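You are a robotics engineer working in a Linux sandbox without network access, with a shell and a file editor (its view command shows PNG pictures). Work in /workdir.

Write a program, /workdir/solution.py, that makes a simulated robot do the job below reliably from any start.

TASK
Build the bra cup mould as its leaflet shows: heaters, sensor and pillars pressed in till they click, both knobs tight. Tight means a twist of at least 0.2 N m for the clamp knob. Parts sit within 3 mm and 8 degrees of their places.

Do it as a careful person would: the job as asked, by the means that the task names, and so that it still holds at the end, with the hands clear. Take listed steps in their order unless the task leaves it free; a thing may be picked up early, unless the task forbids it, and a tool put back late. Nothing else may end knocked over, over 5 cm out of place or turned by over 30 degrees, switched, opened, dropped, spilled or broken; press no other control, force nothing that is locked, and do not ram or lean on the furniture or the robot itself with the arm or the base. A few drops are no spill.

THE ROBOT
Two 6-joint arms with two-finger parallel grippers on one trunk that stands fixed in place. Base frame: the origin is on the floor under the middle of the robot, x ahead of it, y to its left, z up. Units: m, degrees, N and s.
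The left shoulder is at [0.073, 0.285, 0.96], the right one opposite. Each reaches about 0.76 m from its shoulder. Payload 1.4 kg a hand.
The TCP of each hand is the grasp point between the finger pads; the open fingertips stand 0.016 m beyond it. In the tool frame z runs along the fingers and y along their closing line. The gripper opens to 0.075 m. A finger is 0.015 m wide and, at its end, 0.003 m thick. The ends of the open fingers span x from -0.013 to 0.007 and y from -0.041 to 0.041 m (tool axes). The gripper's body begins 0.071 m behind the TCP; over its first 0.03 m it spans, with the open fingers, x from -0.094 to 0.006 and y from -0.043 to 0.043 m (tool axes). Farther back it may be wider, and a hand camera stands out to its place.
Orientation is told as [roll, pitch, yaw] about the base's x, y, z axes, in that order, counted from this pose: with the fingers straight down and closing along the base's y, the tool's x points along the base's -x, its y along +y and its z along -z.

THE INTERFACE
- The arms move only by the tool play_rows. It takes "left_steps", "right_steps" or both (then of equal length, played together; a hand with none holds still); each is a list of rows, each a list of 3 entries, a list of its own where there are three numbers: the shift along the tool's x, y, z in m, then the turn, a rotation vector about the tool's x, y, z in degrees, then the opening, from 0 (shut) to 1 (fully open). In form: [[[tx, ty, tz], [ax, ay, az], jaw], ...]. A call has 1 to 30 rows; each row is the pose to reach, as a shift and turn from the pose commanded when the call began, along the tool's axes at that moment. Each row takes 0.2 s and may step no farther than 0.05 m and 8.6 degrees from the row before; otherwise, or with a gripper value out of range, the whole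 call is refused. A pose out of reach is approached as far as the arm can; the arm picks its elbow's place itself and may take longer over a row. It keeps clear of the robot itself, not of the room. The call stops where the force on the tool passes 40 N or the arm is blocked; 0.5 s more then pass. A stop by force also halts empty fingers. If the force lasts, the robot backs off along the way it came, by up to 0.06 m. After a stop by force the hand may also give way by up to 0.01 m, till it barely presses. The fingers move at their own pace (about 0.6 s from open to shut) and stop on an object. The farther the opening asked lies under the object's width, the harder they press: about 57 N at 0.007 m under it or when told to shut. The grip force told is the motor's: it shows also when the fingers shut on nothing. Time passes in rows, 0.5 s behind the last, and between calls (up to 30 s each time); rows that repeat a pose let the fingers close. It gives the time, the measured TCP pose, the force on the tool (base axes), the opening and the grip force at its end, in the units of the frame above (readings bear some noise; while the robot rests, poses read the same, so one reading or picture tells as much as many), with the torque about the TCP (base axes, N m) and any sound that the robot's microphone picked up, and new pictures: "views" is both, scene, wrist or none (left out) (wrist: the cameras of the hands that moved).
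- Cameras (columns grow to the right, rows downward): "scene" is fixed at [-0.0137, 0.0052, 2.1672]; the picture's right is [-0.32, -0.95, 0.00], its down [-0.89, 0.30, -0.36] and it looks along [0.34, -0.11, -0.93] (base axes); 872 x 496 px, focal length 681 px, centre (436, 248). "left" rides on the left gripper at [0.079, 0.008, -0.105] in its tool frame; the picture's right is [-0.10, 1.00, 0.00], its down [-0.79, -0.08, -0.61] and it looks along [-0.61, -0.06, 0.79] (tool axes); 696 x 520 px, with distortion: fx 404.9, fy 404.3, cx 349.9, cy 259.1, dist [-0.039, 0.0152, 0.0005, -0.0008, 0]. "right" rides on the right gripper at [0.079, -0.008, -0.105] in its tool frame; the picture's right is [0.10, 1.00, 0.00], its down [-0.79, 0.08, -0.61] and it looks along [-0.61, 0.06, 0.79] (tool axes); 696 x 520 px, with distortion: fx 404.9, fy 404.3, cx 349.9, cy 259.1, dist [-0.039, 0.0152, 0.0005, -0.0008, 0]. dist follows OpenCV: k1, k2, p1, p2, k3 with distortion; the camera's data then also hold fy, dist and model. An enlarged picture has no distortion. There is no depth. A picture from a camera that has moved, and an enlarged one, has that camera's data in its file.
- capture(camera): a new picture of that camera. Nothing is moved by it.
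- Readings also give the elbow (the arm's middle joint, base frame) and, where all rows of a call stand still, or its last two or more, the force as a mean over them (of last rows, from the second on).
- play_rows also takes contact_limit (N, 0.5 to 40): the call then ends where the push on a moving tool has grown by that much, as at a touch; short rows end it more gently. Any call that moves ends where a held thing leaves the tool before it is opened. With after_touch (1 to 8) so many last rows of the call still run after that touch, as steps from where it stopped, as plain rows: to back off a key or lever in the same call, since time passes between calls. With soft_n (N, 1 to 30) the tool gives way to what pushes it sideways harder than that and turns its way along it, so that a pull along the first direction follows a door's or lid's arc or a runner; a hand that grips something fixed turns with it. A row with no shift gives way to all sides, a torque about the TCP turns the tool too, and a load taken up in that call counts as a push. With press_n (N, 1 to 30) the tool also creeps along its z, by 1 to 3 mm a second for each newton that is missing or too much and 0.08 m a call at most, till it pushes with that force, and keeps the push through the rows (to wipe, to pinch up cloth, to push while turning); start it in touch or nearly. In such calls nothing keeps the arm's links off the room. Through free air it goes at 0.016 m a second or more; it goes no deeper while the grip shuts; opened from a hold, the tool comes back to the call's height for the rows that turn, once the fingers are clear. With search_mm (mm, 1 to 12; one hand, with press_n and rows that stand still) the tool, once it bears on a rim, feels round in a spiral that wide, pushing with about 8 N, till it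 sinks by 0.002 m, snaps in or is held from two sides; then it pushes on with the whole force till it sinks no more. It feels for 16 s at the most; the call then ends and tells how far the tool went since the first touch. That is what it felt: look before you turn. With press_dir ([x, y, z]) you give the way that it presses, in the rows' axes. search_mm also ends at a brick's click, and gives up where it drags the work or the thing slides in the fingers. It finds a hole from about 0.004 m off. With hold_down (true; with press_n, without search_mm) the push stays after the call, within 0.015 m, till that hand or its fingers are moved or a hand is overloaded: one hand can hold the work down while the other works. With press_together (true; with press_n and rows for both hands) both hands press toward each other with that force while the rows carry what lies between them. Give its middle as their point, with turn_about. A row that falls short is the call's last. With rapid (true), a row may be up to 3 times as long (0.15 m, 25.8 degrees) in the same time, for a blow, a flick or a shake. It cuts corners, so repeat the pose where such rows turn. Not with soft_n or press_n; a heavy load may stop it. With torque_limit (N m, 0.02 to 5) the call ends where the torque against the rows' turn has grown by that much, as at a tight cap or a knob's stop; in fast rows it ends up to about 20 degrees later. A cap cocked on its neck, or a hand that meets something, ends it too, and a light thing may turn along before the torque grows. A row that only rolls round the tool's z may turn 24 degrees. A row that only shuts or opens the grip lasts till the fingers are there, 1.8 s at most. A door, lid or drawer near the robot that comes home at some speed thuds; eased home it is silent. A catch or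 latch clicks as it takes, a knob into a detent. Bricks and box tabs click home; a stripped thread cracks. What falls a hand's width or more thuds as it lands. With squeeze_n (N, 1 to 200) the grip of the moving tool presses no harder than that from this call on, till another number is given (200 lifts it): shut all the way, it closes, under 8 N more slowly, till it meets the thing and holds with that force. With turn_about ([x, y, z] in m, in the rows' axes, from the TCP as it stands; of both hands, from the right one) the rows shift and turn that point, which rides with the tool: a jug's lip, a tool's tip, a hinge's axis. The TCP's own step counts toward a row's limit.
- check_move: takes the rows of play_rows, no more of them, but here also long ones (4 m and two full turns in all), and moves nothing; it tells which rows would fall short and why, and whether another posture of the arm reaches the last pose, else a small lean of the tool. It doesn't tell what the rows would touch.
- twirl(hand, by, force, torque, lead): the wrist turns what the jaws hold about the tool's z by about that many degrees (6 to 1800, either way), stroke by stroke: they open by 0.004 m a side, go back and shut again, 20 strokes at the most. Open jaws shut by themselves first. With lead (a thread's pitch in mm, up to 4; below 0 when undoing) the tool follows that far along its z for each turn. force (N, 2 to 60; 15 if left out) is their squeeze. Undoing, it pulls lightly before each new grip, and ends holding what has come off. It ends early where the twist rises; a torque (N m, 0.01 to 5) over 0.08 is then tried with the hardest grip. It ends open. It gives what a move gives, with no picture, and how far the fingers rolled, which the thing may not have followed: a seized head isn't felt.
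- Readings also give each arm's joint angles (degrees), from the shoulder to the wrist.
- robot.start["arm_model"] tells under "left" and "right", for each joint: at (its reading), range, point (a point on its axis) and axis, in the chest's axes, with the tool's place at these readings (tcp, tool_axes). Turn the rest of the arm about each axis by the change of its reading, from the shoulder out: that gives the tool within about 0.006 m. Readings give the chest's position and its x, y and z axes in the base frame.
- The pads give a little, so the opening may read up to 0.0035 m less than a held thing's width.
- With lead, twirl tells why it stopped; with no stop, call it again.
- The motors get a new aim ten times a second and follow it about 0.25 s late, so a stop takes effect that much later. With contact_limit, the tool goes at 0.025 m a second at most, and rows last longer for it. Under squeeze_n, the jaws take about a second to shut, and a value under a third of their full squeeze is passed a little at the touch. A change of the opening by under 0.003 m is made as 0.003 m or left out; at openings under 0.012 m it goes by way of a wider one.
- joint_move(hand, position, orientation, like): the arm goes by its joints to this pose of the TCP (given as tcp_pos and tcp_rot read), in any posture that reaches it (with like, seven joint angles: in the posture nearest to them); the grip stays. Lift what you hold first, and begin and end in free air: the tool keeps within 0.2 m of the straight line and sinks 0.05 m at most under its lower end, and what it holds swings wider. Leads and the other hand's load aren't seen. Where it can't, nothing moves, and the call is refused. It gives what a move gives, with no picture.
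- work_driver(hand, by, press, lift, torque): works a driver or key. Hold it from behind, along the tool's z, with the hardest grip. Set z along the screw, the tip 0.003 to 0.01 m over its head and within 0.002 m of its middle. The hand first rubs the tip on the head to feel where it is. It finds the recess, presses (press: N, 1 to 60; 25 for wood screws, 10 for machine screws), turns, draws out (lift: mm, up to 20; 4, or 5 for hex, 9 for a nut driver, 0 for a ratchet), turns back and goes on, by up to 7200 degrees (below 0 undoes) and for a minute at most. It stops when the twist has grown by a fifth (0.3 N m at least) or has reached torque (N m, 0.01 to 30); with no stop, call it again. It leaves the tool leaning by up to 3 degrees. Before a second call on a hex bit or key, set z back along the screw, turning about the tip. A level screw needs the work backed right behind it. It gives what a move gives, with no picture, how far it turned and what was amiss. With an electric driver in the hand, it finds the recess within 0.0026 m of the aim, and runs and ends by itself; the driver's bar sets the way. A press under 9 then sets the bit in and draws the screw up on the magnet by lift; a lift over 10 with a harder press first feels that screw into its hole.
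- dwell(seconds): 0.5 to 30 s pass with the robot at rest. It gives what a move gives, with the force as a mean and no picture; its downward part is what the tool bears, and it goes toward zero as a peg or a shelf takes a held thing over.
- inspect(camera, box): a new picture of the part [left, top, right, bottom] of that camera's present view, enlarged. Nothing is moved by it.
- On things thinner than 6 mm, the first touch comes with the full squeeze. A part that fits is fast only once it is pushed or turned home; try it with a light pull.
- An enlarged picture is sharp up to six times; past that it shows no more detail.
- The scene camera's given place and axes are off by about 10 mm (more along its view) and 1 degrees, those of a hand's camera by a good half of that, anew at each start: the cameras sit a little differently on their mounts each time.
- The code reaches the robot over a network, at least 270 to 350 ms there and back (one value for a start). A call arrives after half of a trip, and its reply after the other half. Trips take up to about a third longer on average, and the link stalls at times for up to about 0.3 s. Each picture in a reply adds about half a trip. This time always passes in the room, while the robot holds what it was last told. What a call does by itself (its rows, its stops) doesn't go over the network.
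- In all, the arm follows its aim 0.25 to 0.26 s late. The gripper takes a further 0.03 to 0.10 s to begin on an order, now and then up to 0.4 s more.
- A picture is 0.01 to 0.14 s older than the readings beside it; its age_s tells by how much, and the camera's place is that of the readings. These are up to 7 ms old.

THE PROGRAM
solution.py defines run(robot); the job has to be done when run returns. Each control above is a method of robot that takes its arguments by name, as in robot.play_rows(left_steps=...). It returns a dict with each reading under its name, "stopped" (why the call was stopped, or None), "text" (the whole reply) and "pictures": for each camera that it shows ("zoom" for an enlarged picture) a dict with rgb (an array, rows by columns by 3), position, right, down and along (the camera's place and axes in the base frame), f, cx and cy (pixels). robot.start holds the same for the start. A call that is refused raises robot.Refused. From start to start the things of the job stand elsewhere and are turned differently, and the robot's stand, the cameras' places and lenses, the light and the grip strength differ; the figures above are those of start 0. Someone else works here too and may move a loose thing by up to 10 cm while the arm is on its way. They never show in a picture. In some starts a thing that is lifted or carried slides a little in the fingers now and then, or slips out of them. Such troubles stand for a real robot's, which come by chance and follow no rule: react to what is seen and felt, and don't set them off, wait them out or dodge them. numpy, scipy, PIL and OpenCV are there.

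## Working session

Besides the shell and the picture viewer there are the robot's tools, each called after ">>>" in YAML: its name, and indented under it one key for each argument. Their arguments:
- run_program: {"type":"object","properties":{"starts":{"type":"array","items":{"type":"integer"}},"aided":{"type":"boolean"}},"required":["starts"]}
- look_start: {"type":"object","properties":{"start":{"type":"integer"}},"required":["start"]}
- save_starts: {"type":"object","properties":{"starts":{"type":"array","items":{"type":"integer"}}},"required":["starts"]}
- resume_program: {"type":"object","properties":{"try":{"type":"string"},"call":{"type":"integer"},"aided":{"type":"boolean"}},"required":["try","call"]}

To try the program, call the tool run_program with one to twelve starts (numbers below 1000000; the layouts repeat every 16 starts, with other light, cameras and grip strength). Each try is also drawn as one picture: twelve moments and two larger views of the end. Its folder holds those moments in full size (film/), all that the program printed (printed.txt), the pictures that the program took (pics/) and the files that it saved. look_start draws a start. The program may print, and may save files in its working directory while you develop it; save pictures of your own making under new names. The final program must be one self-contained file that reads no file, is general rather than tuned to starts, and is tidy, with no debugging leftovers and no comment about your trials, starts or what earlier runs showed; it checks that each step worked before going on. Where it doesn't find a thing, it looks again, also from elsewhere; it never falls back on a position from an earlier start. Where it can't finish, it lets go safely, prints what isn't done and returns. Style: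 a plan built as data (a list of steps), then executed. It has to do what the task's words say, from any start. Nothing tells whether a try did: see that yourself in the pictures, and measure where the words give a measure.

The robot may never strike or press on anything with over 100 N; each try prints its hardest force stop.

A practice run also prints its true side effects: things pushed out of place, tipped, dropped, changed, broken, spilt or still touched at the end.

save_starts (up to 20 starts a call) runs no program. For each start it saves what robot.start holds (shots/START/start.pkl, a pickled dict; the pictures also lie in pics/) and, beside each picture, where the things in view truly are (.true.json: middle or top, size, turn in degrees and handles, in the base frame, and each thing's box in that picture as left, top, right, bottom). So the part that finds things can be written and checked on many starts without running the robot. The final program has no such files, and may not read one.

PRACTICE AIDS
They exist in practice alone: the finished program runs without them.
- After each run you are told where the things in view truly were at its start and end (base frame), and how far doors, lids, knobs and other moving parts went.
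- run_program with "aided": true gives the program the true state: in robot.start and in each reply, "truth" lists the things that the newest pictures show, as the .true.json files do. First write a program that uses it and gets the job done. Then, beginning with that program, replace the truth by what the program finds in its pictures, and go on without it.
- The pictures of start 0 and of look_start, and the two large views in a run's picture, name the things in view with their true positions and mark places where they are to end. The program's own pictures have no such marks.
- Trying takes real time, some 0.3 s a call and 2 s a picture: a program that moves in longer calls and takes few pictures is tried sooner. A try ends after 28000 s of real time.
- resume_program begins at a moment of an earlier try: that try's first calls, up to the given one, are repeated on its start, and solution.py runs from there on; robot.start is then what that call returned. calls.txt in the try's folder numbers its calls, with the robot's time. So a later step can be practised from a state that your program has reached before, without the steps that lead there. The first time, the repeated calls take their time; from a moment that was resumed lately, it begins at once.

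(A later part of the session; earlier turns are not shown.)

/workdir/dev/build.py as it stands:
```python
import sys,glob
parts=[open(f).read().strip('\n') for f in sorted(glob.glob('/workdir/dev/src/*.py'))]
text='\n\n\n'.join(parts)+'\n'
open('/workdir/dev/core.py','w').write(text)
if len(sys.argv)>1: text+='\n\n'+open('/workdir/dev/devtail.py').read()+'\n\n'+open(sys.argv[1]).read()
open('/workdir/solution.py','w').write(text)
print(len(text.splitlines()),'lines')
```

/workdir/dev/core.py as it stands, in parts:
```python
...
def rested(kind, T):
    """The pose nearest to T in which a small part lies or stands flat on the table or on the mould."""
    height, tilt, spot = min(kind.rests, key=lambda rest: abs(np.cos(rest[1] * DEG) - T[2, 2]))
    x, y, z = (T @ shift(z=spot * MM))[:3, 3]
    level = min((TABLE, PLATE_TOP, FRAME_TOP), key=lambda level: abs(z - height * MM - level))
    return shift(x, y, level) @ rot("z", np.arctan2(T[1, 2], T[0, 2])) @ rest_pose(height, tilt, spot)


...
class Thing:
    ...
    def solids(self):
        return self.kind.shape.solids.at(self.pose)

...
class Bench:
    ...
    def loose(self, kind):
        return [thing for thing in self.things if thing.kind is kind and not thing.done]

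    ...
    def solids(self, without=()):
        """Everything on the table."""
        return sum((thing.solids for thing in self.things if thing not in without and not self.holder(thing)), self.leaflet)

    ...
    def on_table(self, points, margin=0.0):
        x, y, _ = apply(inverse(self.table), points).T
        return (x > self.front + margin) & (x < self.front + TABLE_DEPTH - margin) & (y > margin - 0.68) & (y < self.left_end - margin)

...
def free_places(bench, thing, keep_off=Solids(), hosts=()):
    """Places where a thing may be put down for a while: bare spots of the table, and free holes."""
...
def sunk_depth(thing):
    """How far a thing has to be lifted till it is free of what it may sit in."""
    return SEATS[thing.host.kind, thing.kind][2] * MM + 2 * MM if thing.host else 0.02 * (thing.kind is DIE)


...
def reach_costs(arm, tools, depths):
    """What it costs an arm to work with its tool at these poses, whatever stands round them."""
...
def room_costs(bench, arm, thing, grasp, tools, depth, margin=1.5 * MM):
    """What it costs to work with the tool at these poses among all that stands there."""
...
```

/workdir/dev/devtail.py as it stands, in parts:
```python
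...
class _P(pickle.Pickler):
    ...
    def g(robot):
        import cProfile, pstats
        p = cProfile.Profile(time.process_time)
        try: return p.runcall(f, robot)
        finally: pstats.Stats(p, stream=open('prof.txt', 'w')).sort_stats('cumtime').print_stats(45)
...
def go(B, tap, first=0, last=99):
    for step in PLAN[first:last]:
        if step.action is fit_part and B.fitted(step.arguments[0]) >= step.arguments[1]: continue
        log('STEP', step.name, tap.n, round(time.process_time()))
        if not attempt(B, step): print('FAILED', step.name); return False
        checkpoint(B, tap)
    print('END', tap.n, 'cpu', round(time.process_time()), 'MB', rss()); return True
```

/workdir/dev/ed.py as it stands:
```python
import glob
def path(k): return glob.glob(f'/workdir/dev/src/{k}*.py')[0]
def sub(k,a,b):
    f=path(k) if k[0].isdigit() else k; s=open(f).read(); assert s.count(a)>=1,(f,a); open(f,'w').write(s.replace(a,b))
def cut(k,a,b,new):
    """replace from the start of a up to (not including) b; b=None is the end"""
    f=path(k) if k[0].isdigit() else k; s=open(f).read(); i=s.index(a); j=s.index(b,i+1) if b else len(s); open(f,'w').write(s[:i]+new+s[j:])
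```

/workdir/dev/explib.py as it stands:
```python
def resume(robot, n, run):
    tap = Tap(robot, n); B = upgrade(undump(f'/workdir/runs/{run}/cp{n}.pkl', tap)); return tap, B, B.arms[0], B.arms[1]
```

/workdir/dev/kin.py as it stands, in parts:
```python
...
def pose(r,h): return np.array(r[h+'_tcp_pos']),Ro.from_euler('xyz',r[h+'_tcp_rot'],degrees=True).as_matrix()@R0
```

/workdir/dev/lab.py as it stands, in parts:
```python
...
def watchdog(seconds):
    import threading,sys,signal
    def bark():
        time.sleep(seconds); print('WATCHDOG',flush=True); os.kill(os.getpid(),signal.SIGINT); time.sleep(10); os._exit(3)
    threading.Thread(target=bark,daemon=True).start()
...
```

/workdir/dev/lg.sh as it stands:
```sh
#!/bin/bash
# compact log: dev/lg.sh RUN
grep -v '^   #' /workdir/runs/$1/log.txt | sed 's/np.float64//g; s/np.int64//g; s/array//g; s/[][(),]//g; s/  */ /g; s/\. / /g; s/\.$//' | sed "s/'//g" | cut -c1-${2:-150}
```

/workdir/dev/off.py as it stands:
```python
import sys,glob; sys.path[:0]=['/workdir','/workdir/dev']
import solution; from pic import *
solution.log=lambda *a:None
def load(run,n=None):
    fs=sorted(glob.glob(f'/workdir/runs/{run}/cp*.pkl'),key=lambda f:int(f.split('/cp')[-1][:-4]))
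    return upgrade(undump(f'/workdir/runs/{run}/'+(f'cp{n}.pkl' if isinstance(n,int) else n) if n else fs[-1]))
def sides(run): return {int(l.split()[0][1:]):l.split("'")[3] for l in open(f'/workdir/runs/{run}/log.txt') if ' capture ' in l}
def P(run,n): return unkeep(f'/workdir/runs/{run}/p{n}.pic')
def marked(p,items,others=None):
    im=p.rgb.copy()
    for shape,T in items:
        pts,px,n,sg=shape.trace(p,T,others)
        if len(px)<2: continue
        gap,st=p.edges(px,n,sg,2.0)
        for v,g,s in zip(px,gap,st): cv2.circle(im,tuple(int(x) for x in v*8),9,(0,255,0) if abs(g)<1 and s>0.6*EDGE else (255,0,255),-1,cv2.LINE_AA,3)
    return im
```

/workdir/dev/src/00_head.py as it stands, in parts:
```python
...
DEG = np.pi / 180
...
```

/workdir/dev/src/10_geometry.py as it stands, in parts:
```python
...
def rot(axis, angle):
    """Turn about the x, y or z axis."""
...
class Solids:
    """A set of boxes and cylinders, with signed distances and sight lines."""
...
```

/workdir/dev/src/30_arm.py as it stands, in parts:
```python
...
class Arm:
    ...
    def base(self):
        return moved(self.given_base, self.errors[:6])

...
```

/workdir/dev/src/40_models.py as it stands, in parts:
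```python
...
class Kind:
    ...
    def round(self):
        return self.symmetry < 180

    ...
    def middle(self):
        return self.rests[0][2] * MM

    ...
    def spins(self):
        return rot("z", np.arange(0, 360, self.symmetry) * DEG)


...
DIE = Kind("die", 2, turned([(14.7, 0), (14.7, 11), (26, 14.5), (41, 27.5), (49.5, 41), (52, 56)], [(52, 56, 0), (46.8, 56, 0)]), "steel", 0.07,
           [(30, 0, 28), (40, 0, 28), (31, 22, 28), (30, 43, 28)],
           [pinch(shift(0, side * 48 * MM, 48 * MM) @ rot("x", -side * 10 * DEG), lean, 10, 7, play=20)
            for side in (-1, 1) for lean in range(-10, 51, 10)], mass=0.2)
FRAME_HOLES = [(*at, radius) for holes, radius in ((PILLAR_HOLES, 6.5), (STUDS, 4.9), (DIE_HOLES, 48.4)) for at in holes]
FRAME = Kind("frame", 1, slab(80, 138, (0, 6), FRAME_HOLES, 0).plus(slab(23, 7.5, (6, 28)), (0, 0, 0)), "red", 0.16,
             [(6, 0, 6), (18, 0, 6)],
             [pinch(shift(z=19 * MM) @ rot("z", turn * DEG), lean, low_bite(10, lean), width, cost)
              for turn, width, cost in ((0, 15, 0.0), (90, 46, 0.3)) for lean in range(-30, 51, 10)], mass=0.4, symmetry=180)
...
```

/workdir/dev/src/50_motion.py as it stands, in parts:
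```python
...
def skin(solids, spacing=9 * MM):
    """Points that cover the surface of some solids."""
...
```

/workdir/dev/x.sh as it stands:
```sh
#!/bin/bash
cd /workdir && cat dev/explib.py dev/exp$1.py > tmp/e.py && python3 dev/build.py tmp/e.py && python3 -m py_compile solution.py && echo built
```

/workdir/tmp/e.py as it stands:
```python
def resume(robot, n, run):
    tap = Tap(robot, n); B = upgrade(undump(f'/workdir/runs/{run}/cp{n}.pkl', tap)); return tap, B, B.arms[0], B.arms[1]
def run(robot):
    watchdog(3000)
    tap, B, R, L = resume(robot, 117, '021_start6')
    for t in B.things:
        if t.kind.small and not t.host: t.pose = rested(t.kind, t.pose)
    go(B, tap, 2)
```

View /workdir/start0/pics/000_scene.png

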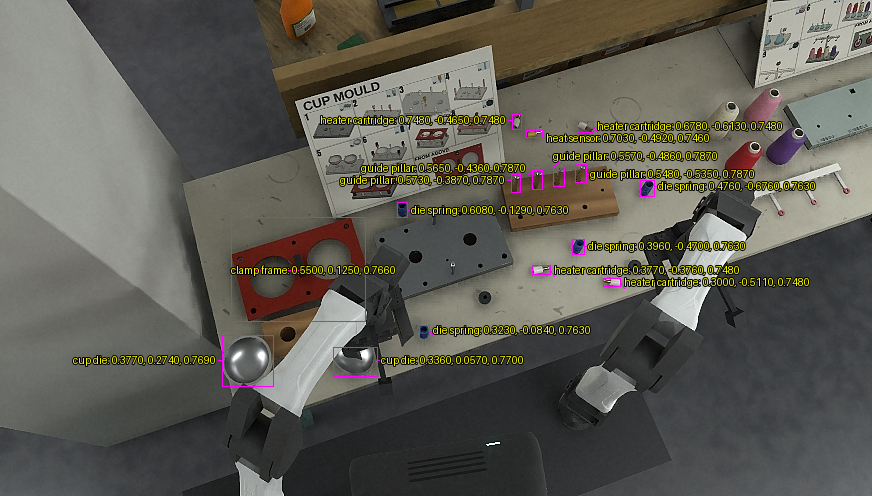

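```bash
cd /workdir && cat > dev/top.py <<'EOF'
import sys; sys.path[:0]=['/workdir/dev']
from off import *
COL={'plate':(130,130,130),'heater':(255,255,255),'sensor':(255,255,0),'pillar':(0,255,255),'spring':(60,90,255),'knob':(0,0,0),'die':(200,200,230),'frame':(255,40,40),'rack':(200,140,60),'die rack':(170,110,50)}
def top(B,extra=(),k=600):
    im=np.full((int(.85*k),int(1.6*k),3),70,np.uint8)
    px=lambda p:np.round(np.c_[(0.7-p[:,1])*k,(0.85-p[:,0])*k]).astype(np.int32)
    for s,b in zip(B.spots,B.bare):
        if B.on_table(s[None])[0]: cv2.circle(im,tuple(map(int,px(s[None])[0])),2,(120,150,120) if b>0 else (150,90,90),-1)
    def draw(solids,c,fill=True):
        for i in range(len(solids.poses)):
            h=cv2.convexHull(px(skin(Solids(solids.poses[i],solids.halves[i],solids.rounds[i:i+1]),0.01)))
            cv2.fillConvexPoly(im,h,c) if fill else cv2.polylines(im,[h],True,c,1)
    draw(B.leaflet,(240,240,240),False)
    for t in sorted(B.things,key=lambda t:t.middle[2]): draw(t.solids,COL[t.kind.name],t.kind is not FRAME)
    for s,c in extra: draw(s,c,False)
    for a in B.arms:
        c=tuple(map(int,px(a.base[None,:3,3])[0])); cv2.circle(im,c,6,(255,255,0),-1)
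        for r in (.49,.67): cv2.circle(im,c,int(r*k),(255,255,0),1)
    return im
if __name__=='__main__':
    B=load(sys.argv[1],int(sys.argv[2]) if len(sys.argv)>2 and sys.argv[2].isdigit() else (sys.argv[2] if len(sys.argv)>2 else None))
    cv2.imwrite('/workdir/tmp/m.png',top(B)[...,::-1])
EOF
dev/x.sh 18; python3 dev/top.py 044_start6 701; cat > tmp/a.py <<'EOF'
import sys; sys.path[:0]=['/workdir/dev']
from off import *
solution.log=print
B=load('044_start6',701)
t=B.loose(DIE)[0]; print(t.pose, t.merit, t.host)
seats=B.seats(B.mould,DIE); print(seats[0].pose[:3,3])
for name,T,depth in (('pick',t.pose,sunk_depth(t)),('seat',seats[0].pose,seats[0].depth)):
  for arm in B.arms:
    print(name,arm.side,[ (round(reach_costs(arm,T@DIE.spins@g.pose,depth).min(),1), round(room_costs(B,arm,t,g,T@DIE.spins@g.pose,depth).min(),1)) for g in DIE.grasps[:7]])
fp=free_places(B,t); print([(p.pose[:3,3].round(2),round(p.cost,1)) for p in fp])
EOF
python3 tmp/a.py | sed 's/np.float64//g'
```

```text
2284 lines
built
[[ 0.   -1.    0.01  0.33]
 [ 0.75  0.01  0.66  0.4 ]
 [-0.66  0.01  0.75  0.75]
 [ 0.    0.    0.    1.  ]] 2.911973257490498 None
[ 0.44 -0.1   0.75]
pick right [((inf), (inf)), ((inf), (inf)), ((inf), (inf)), ((inf), (inf)), ((inf), (inf)), ((inf), (inf)), ((inf), (inf))]
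pick left [((0.4), (inf)), ((0.6), (inf)), ((0.5), (inf)), ((0.2), (inf)), ((0.1), (inf)), ((0.0), (inf)), ((0.1), (inf))]
seat right [((0.1), (0.2)), ((0.1), (0.1)), ((0.1), (0.1)), ((0.2), (0.2)), ((0.6), (0.6)), ((1.1), (1.2)), ((1.7), (1.8))]
seat left [((0.1), (0.4)), ((0.1), (0.3)), ((0.1), (0.4)), ((0.3), (0.5)), ((0.6), (0.7)), ((1.1), (1.2)), ((1.7), (1.9))]
[(array([ 0.31, -0.62,  0.74]), (0.1)), (array([ 0.37, -0.68,  0.74]), (0.0)), (array([ 0.46, -0.68,  0.74]), (0.1)), (array([ 0.6 , -0.52,  0.74]), (0.1)), (array([ 0.61, -0.43,  0.74]), (0.1)), (array([ 0.37, -0.56,  0.74]), (0.1)), (array([ 0.3 , -0.53,  0.74]), (0.2)), (array([ 0.28, -0.44,  0.74]), (0.2)), (array([0.36, 0.46, 0.74]), (0.4)), (array([0.49, 0.19, 0.74]), (0.4)), (array([ 0.61, -0.34,  0.74]), (0.4)), (array([ 0.26, -0.2 ,  0.74]), (0.6)), (array([ 0.55, -0.61,  0.74]), (0.9)), (array([ 0.24, -0.67,  0.74]), (0.9)), (array([0.24, 0.44, 0.74]), (0.9)), (array([0.32, 0.19, 0.75]), 0.8), (array([0.31, 0.33, 0.75]), 0.8)]
```

View /workdir/tmp/m.png

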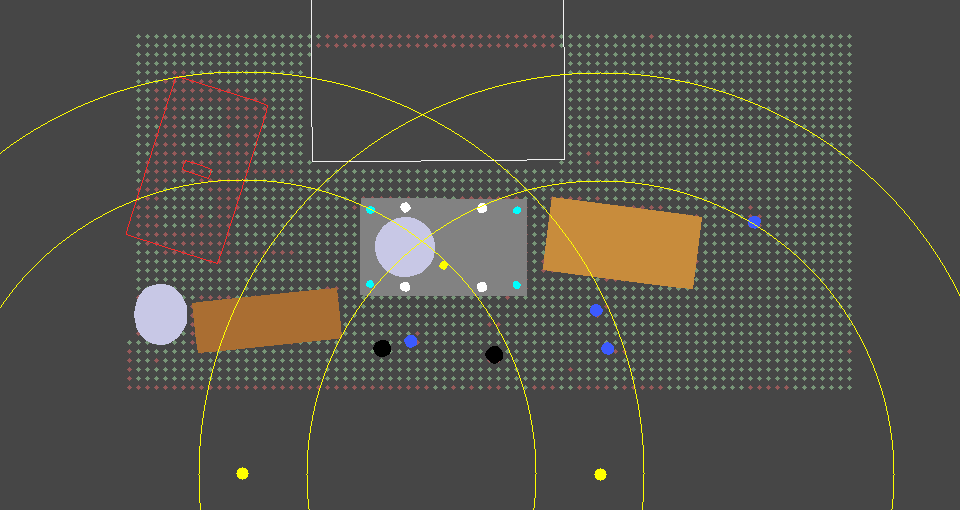

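```bash
cd /workdir && cat > tmp/e1.py <<'EOF'
import sys; sys.path[:0]=['/workdir/dev']
from ed import *
sub('40',"""rot("x", -side * 10 * DEG), lean, 10, 7, play=20)
            for side in (-1, 1) for lean in range(-10, 51, 10)], mass=0.2)""","""rot("x", -side * 10 * DEG), lean, 10, 7, max(0, -1 - lean / 10), 20)
            for side in (-1, 1) for lean in range(-40, 51, 10)], mass=0.2)""")
EOF
python3 tmp/e1.py; cat > dev/exp19.py <<'EOF'
def run(robot):
    watchdog(2400)
    tap, B, R, L = resume(robot, 117, '021_start6')
    for t in B.things:
        if t.kind.small and not t.host: t.pose = rested(t.kind, t.pose)
    go(B, tap, 7)
EOF
dev/x.sh 19; python3 tmp/a.py | sed 's/np.float64//g' | grep 'pick left'
```

```text
2284 lines
built
pick left [((0.0), (0.5)), ((0.1), (0.3)), ((0.2), (inf)), ((0.4), (inf)), ((0.6), (inf)), ((0.5), (inf)), ((0.2), (inf))]
```

>>> resume_program:
  try: "021_start6"
  call: 117
  aided: true

```text
start 6: the program ran to its end; ended at 1237 s after 439 calls; force stops 0; side effects: none; picture: runs/045_start6/film.png
truly, at the start (base frame, m): die spring middle [0.336, -0.289, 0.763], turned 168.0 degrees; die spring middle [0.269, -0.31, 0.763], turned -16.0 degrees; die spring middle [0.282, 0.018, 0.763], turned 12.0 degrees; die spring middle [0.483, -0.552, 0.763], turned 78.0 degrees; cup die middle [0.324, 0.423, 0.77], turned 8.0 degrees; cup die middle [0.324, 0.188, 0.78], turned -83.0 degrees; clamp frame middle [0.566, 0.376, 0.766], turned -17.0 degrees; guide pillar middle [0.495, -0.238, 0.787], turned -97.0 degrees; guide pillar middle [0.489, -0.288, 0.787], turned -97.0 degrees; guide pillar middle [0.482, -0.337, 0.787], turned -97.0 degrees; guide pillar middle [0.476, -0.387, 0.787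], turned -97.0 degrees; heater cartridge middle [0.241, -0.254, 0.748], turned 41.0 degrees; heater cartridge middle [0.648, -0.284, 0.748], turned 3.0 degrees; heater cartridge middle [0.283, -0.047, 0.748], turned -167.0 degrees; heater cartridge middle [0.315, -0.108, 0.748], turned 149.0 degrees; heat sensor middle [0.588, -0.283, 0.746], turned -47.0 degrees
truly, at the end (base frame, m): die spring middle [0.502, 0.087, 0.831], turned -98.0 degrees; die spring middle [0.377, 0.088, 0.785], turned -143.0 degrees; die spring middle [0.501, 0.087, 0.785], turned 95.0 degrees; die spring middle [0.501, -0.158, 0.785], turned -160.0 degrees; cup die middle [0.44, -0.099, 0.778], turned -54.0 degrees; cup die middle [0.44, 0.029, 0.778], turned -113.0 degrees; clamp frame middle [0.566, 0.376, 0.766], turned -17.0 degrees; guide pillar middle [0.378, 0.087, 0.788], turned -106.0 degrees; guide pillar middle [0.378, -0.157, 0.788], turned 105.0 degrees; guide pillar middle [0.502, -0.157, 0.788], turned 120.0 degrees; guide pillar middle [0.502, 0.087, 0.788], turned -106.0 degrees; heater cartridge middle [0.241, -0.254, 0.748], turned 41.0 degrees; heater cartridge middle [0.648, -0.284, 0.748], turned 3.0 degrees; heater cartridge middle [0.283, -0.047, 0.748], turned -167.0 degrees; heater cartridge middle [0.315, -0.108, 0.748], turned 149.0 degrees; heat sensor middle [0.588, -0.283, 0.746], turned -47.0 degrees
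fit die 2 of 2: the left arm finds no free way
fit die 2 of 2: the left arm finds no free way
fit spring 1 of 4: the spring is not home
fit spring 1 of 4: the right arm does not reach
fit spring 1 of 4: the right arm does not reach
fit spring 1 of 4: the right arm does not reach
fit spring 2 of 4: the right arm does not reach
fit spring 4 of 4: no grasp takes a spring to its place
fit spring 4 of 4: no grasp takes a spring to its place
TOO MANY
```

```bash
cd /workdir; dev/lg.sh 045_start6 120 | grep -v '^host\|^recheck' | tail -150
```

```text
press 12 None 499.6 82.7 812.3
press 18 snap None 503.1 81.7 811.3
put pillar height -1.9 heard snap
CHECKPOINT 142
STEP fit pillar 2 of 4 142 2
plan pillar 2.8 2 0r3:0.1 1r3:0.1
plan pillar 2.8 2 0r3:0.1 1r3:0.1
plan pillar 2.8 2 0r3:0.1 1r3:0.1
seize pillar right miss -0.2 3.4 1.3 -0.4 0.3 -0.4 tilt 15
held pillar 0.76 82 -0.2 0.3 -0.5 -0.2 0.5 0 
peck 0 -0.1 -2 -12.1 drift 0 0
peck 0 -0.8 -1.5 -15.6 drift 0 0
press 12 None 376 83.7 811.8
press 18 None 374.9 85.6 812.5
press 23 snap None 376.6 84.6 810.7
put pillar height -1.2 heard snap
CHECKPOINT 164
STEP fit pillar 3 of 4 164 3
plan pillar 2.6 2 0r2:0.0 1r2:0.1
plan pillar 2.6 2 0r2:0.0 1r2:0.1
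seize pillar right miss 0.9 0 0.2 0 0.1 -0.3 tilt 0
held pillar 0.76 80 0.9 0.3 -0 -0.1 0.8 -0 
peck 0 0.4 0.7 -12.5 drift 0 0
peck 0 0.7 0.2 -17.9 drift 0 0
put pillar height -2.3 heard snap
CHECKPOINT 184
STEP fit pillar 4 of 4 184 4
plan pillar 2.6 2 0r2:0.0 1r2:0.0
seize pillar right miss 1.3 0.3 -1.3 0.2 0.1 0.1 tilt 0
held pillar 0.91 83 2.3 -0.1 0.7 0.2 1.1 -0 
peck 0 -0.7 -0.2 -8.9 drift 0 0
peck 0 0.1 0.2 -17 drift 0 0
press 12 None 377.6 -162 814.2
press 18 None 377.2 -161.2 814.3
press 23 snap None 377.8 -161.5 813.2
put pillar height -2.3 heard snap
CHECKPOINT 206
STEP fit die 1 of 2 206 5
plan die 2.6 4 0l4:0.1 1l4:0.1
seize die left miss 0.9 0.8 1 0.1 0.1 -0.1 tilt 10
held die 0.92 165 -2.4 0.1 0.7 0 1.7 8.8
peck 0 0.5 -0.3 -8.6 drift 0 0
peck 0 0.3 -1.2 -11.5 drift 0 0
put die height -2.3 heard 
sits die 1.0 192 -0.2 0.2 -2.1 0.1
CHECKPOINT 230
STEP fit die 2 of 2 230 9
plan die 7.0 40 0l1:0.3 1l1:2.2
plan die 7.0 40 0l1:0.3 1l1:2.2
seize die left miss 0.3 0.8 -0.1 0 0.1 -0.3 tilt 10
TROUBLE 239 fit die 2 of 2 : the left arm finds no free way @ fit_part>place_next>carry>put>bring>travel>steer
held die 0.98 140 -1.5 3.2 0 -5 9.2 -1.9
TROUBLE 241 fit die 2 of 2 : the left arm finds no free way @ recover>free_hands>set_down>put>bring>travel>steer
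held die 0.98 141 0.1 -0.1 0 0.1 0.1 0 
held die 0.96 140 -0.1 -0.3 0.2 0.3 -0.1 0.1
put die height -2.7 heard 
plan die 2.7 8 0l4:0.1 1l4:0.2
seize die left miss 1 0 0.9 -0.1 0 -0 tilt 10
held die 0.91 160 -1.7 0.8 0.5 -1.1 4.6 0.2
peck 0 1.3 0.7 -0.2 drift 0 0
peck 1 -1.4 1.3 1.1 drift 0.7 0.3
peck 2 -0.8 -0.7 -11.8 drift -0 1
peck 2 -1.9 -2 -12 drift -0 1
put die height -1.9 heard 
sits die 1.0 206 -0.3 0.1 -1.6 0.3
CHECKPOINT 278
STEP fit spring 1 of 4 278 34
plan spring 2.8 6 0l3:0.0 1l3:0.3
plan spring 3.7 2 0r4:0.2 1r4:1.0
plan spring 3.7 2 0r4:0.2 1r4:1.0
plan spring 3.7 2 0r4:0.2 1r4:1.0
seize spring left miss 0 0.8 0.2 0.1 0.3 -0 tilt 15
held spring 0.55 139 -0.2 0.3 0.3 -0.2 -0.9 0.1
peck 0 0.8 1.8 -5.9 drift 0 0
peck 0 1.2 0.3 -30.3 drift 0 0
put spring height 2.5 heard 
sits spring 0.65 123 -1 -0.3 3.9 0.9
sits spring 0.76 100 -0.6 -0.6 3.3 1.1
sits spring 0.47 32 -0.4 0.9 -0.8 0.6
TROUBLE 303 fit spring 1 of 4 : the spring is not home @ fit_part
plan spring 3.7 2 0r4:0.2 1r4:1.0
plan spring 3.7 2 0r4:0.2 1r4:1.0
plan spring 3.7 2 0r4:0.2 1r4:1.0
seize spring right miss 0.4 -0.2 -1.3 -0.1 -0.2 0.1 tilt 30
held spring 0.52 146 -0.9 0.1 1.4 -0.3 -2.4 0.1
TROUBLE 390 fit spring 1 of 4 : the right arm does not reach @ fit_part>place_next>carry>put>insert>line>reach
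held spring 0.54 146 -0.3 0.1 0.2 -0.1 -0.5 0 
held spring 0.53 146 -0.1 0.1 0 0 -0.2 -0 
put spring height 0.0 heard 
plan spring 3.7 2 0r4:0.2 1r4:1.0
plan spring 3.7 2 0r4:0.2 1r4:1.0
plan spring 3.7 2 0r4:0.2 1r4:1.0
seize spring right miss -1.3 -0.3 -0.8 -0.1 -0.1 -0.2 tilt 30
held spring 0.66 159 -0 0.2 4.2 0.1 -6.8 -0 
TROUBLE 412 fit spring 1 of 4 : the right arm does not reach @ fit_part>place_next>carry>put>insert>line>reach
held spring 0.62 161 0.1 -0 -0.1 -0 0.2 0 
held spring 0.52 161 0.1 0.1 -0.2 -0 0.3 0 
put spring height -1.2 heard 
plan spring 3.6 2 0r4:0.2 1r4:1.0
plan spring 3.7 2 0r4:0.2 1r4:1.0
plan spring 3.6 2 0r4:0.2 1r4:1.0
plan spring 3.6 2 0r4:0.2 1r4:1.0
seize spring right miss -0.5 1.5 -0.5 -0.1 -0.1 0.1 tilt 30
held spring 0.61 158 -4.1 -0.2 1.6 0.1 -14.3 -0 
TROUBLE 437 fit spring 1 of 4 : the right arm does not reach @ fit_part>place_next>carry>put>insert>line>reach
held spring 0.62 158 0.1 0 -0 0.1 0.2 -0 
held spring 0.6 158 -0.1 0 0 -0.2 0.1 0 
put spring height 1.4 heard 
plan spring 3.7 2 0r4:0.2 1r4:1.0
plan spring 3.7 2 0r4:0.2 1r4:1.0
plan spring 3.7 2 0r4:0.2 1r4:1.0
seize spring right miss -0.9 2.1 -1.3 -0 -0 -0 tilt 30
held spring 0.36 149 0 -0.1 0.1 0.1 -0.2 -0.1
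peck 0 0.3 -1.6 -6.8 drift 0 0
peck 0 -0.6 -0.1 -21.4 drift 0 0
put spring height 49.1 heard 
sits spring 0.66 85 1.4 -0.5 0.8 0.4
CHECKPOINT 472
STEP fit spring 2 of 4 472 63
plan spring 2.9 6 0r3:0.0 1r3:0.3
plan spring 2.9 6 0r3:0.1 1r3:0.3
plan spring 2.9 6 0r3:0.0 1r3:0.3
seize spring right miss 0.4 1.3 -2 -0.4 0 -0.3 tilt 15
held spring 0.65 187 -1.8 -0.1 -1.7 0 -18.2 -0 
TROUBLE 489 fit spring 2 of 4 : the right arm does not reach @ fit_part>place_next>carry>put>insert>line>reach
held spring 0.69 147 -0.1 0 -0.1 0 0 0 
held spring 0.63 147 0 -0.1 0 0 0 0 
put spring height 7.7 heard 
plan spring 3.2 14 0r1:0.4 1r1:0.4
plan spring 2.9 6 0r1:0.0 1r1:0.4
seize spring right miss -0 -0.7 0.5 0.4 0.2 -0.2 tilt 15
held spring 0.55 80 0.5 -0.4 0.3 0 -0 0 
peck 0 -2.1 3.1 1.6 drift 0 0
peck 1 -0 -0 -13.3 drift -1 1.5
peck 1 -0.2 0.7 -25.8 drift -1 1.5
put spring height 2.5 heard 
sits spring 0.67 35 -0.9 -0 -0 0.6
CHECKPOINT 528
STEP fit spring 3 of 4 528 69
plan spring 3.2 14 0r1:0.4 1r1:0.3
seize spring right miss 0.6 -0.1 -1 0.2 -0.3 0.2 tilt 15
held spring 0.63 63 -0.9 0.2 -0.6 -0 0 -0 
peck 0 -0.1 -0 -9.2 drift 0 0
peck 0 0.3 -2 -20.9 drift 0 0
put spring height -1.8 heard 
sits spring 0.54 27 0 0.1 0.1 0.1
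CHECKPOINT 550
STEP fit spring 4 of 4 550 71
TROUBLE 554 fit spring 4 of 4 : no grasp takes a spring to its place @ fit_part>place_next>make_room
TROUBLE 556 fit spring 4 of 4 : no grasp takes a spring to its place @ fit_part>place_next>make_room
```

```bash
cd /workdir && ls -l --time-style=full-iso runs/045_start6/*.pkl runs/045_start6/film.png runs/045_start6/p120.pic| awk '{print $7, $9}' | sort | cut -c1-8,19-; grep -n 'TROUBLE 390' -B 100 runs/045_start6/log.txt | cut -c1-150 | awk 'NR<25 || NR>92'
```

```text
00:00:00 runs/045_start6/film.png
02:50:09 runs/045_start6/p120.pic
02:51:20 runs/045_start6/cp142.pkl
02:52:36 runs/045_start6/cp164.pkl
02:53:51 runs/045_start6/cp184.pkl
02:55:10 runs/045_start6/cp206.pkl
02:56:39 runs/045_start6/cp230.pkl
02:57:36 runs/045_start6/end239.pkl
02:58:07 runs/045_start6/end241.pkl
03:00:36 runs/045_start6/cp278.pkl
03:02:23 runs/045_start6/end303.pkl
03:08:26 runs/045_start6/end390.pkl
03:09:58 runs/045_start6/end412.pkl
03:11:38 runs/045_start6/end437.pkl
03:14:00 runs/045_start6/cp472.pkl
03:15:12 runs/045_start6/end489.pkl
03:17:45 runs/045_start6/cp528.pkl
03:19:27 runs/045_start6/cp550.pkl
03:19:43 runs/045_start6/end554.pkl
03:19:55 runs/045_start6/end556.pkl
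308-   #302 t680.7 play_rows l n12 p[0.4825, 0.0643, 0.895] F[0.8, 0.1, 0.7] w0.0748 g0.0 
309-   #303 capture {'camera': 'left'}
310-host plate 0.83 335 [-0.4  0.9 -0.2  0.3  0.2 -0.1]
311-sits spring 0.47 32 [-0.4  0.9 -0.8] 0.6
312-TROUBLE 303 fit spring 1 of 4 : the spring is not home @ fit_part
313-   #304 t682.5 play_rows r n1 p[0.257, -0.2949, 1.0903] F[0.1, 1.2, -1.1] w0.0278 g0.1 
314-   #305 t683.5 play_rows l n1 p[0.4825, 0.0642, 0.8936] F[0.9, -0.7, -0.5] w0.0748 g0.1 
315-   #306 t686.8 play_rows l n11 p[0.4532, 0.1217, 0.9672] F[3.0, -2.5, 0.3] w0.0748 g0.1 
316-   #307 capture {'camera': 'left'}
317-   #308 t691.2 play_rows l n14 p[0.4993, 0.2418, 0.9601] F[2.3, -0.7, 0.6] w0.0748 g0.0 
318-   #309 capture {'camera': 'left'}
319-   #310 t696.1 play_rows l n15 p[0.3913, 0.229, 1.0592] F[1.7, -1.3, 1.1] w0.0748 g0.0 
320-   #311 capture {'camera': 'left'}
321-   #312 t701.5 play_rows l n18 p[0.2671, 0.3024, 1.0812] F[0.7, -0.1, 0.8] w0.0748 g0.0 
322-   #313 t703.1 play_rows l n4 p[0.254, 0.2964, 1.0866] F[1.5, 1.5, 1.9] w0.0748 g0.1 
323-   #314 t707.5 play_rows r n18 p[0.4314, -0.4308, 1.0609] F[-1.5, 0.8, -1.6] w0.0745 g0.0 
324-   #315 t710.7 play_rows r n12 p[0.5235, -0.5219, 0.9941] F[-4.9, 2.1, -1.5] w0.0745 g0.0 
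325-   #316 capture {'camera': 'right'}
326-   #317 t716.2 play_rows r n18 p[0.2921, -0.4498, 0.9868] F[2.6, -0.9, 1.3] w0.0745 g0.1 
327-   #318 t718.8 play_rows r n9 p[0.2083, -0.3879, 0.9678] F[2.7, -0.1, -0.2] w0.0745 g0.0 
328-   #319 capture {'camera': 'right'}
329-   #320 t724.6 play_rows r n19 p[0.3515, -0.2733, 0.9227] F[-0.6, 0.4, 0.7] w0.0745 g0.0 
330-   #321 t725.8 play_rows r n2 p[0.3629, -0.27, 0.9192] F[-1.6, 0.1, 0.1] w0.0745 g0.1 
331-   #322 capture {'camera': 'right'}
400-   #385 t884.7 play_rows r n1 p[0.4825, -0.5536, 0.7858] F[0.0, 0.3, 0.3] w0.0197 g20.6 
401-   #386 t886.3 play_rows r n4 p[0.4821, -0.5536, 0.8076] F[-0.1, 0.3, -1.5] w0.0197 g21.0 
402-   #387 t892.5 play_rows r n26 p[0.552, 0.021, 0.9903] F[-4.8, -3.1, -2.7] w0.0197 g20.3 
403-   #388 t895.1 play_rows r n8 p[0.4969, 0.0919, 0.9029] F[1.5, 2.5, 1.2] w0.0197 g20.6 
404-   #389 capture {'camera': 'right'}
405-held spring 0.52 146 [-0.9  0.1  1.4 -0.3 -2.4  0.1]
406-host plate 0.58 121 [-0.5  0.8  1.   0.1  0.   0.1]
407-   #390 t896.8 play_rows r n1 p[0.4978, 0.0906, 0.9007] F[3.9, 3.2, -0.2] w0.0197 g20.8 
408:TROUBLE 390 fit spring 1 of 4 : the right arm does not reach @ fit_part>place_next>carry>put>insert>line>reach
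```

View /workdir/runs/045_start6/film.png

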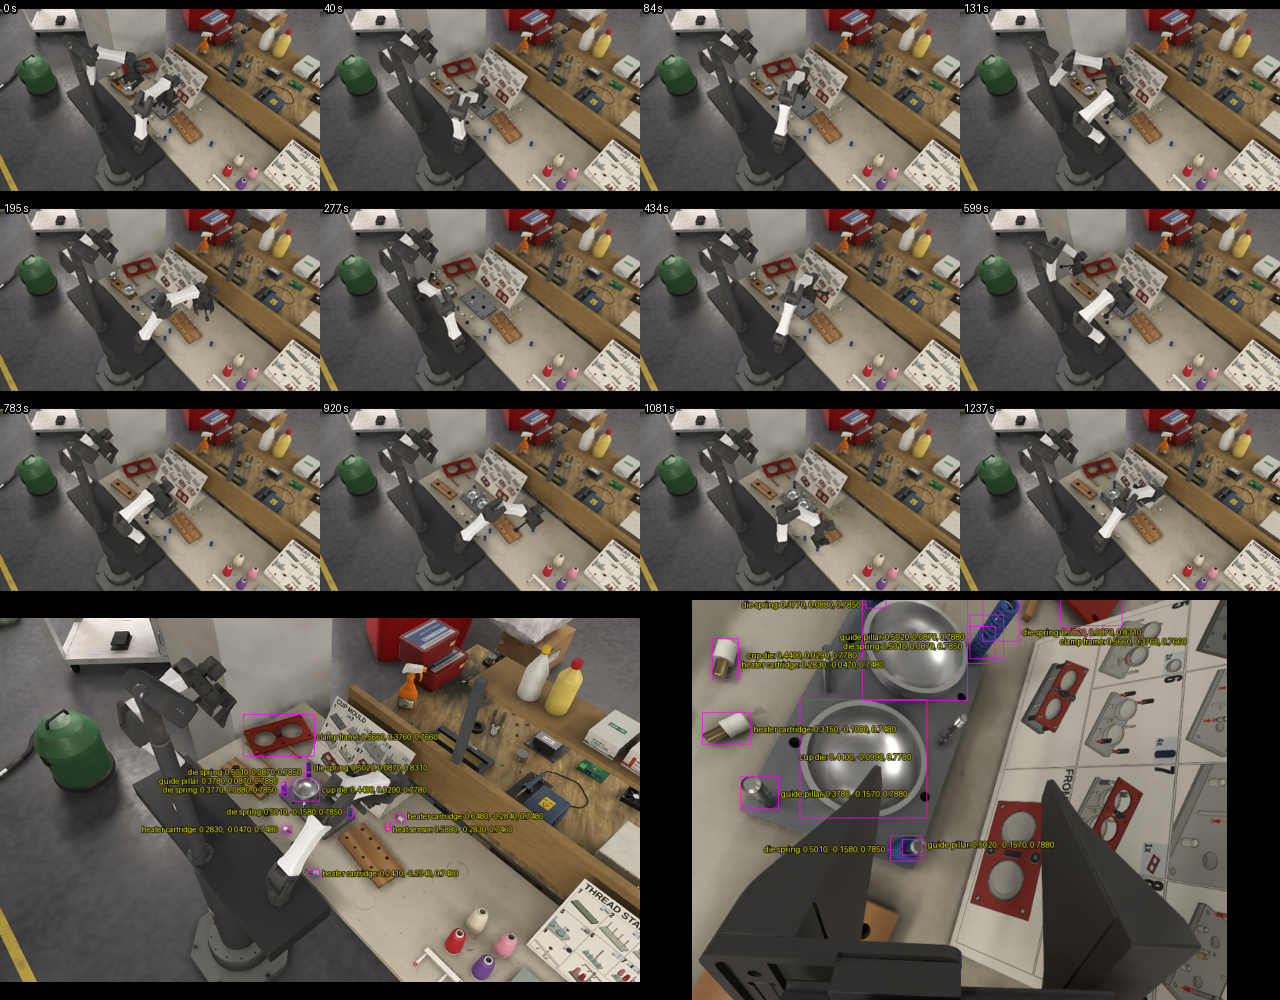

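```bash
cd /workdir && cat dev/held.py; cat dev/v.py; grep -n -B1 '^held spring\|^sits spring' runs/045_start6/log.txt | grep capture | tr -d '\n' | sed "s/capture {'camera'://g"; echo; python3 dev/held.py 045_start6 'held spring' 1.5 0 1 4 7 10 11 14 15
```

```text
import sys; sys.path[:0]=['/workdir/dev']
from off import *
run=sys.argv[1]; L=open(f'/workdir/runs/{run}/log.txt').readlines()
ns=[int(l.split()[0][1:]) for l,m in zip(L,L[1:]) if m.startswith(sys.argv[2])]
print(ns); k=[int(v) for v in sys.argv[4:]] or range(len(ns))
sheet([(str(ns[i]),P(run,ns[i]).rgb) for i in k],3,scale=float(sys.argv[3]))
import sys; sys.path[:0]=['/workdir/dev']
from off import *
run=sys.argv[1]
sheet([(n,P(run,int(n)).rgb) for n in sys.argv[3:]],3,scale=float(sys.argv[2]))
286-   #289  'left'}404-   #389  'right'}409-   #391  'right'}412-   #393  'right'}438-   #411  'right'}443-   #413  'right'}447-   #416  'right'}476-   #436  'right'}481-   #438  'right'}485-   #441  'right'}514-   #462  'right'}555-   #488  'right'}560-   #490  'right'}564-   #493  'right'}593-   #515  'right'}632-   #540  'right'}
[289, 389, 391, 393, 411, 413, 416, 436, 438, 441, 462, 488, 490, 493, 515, 540]
```

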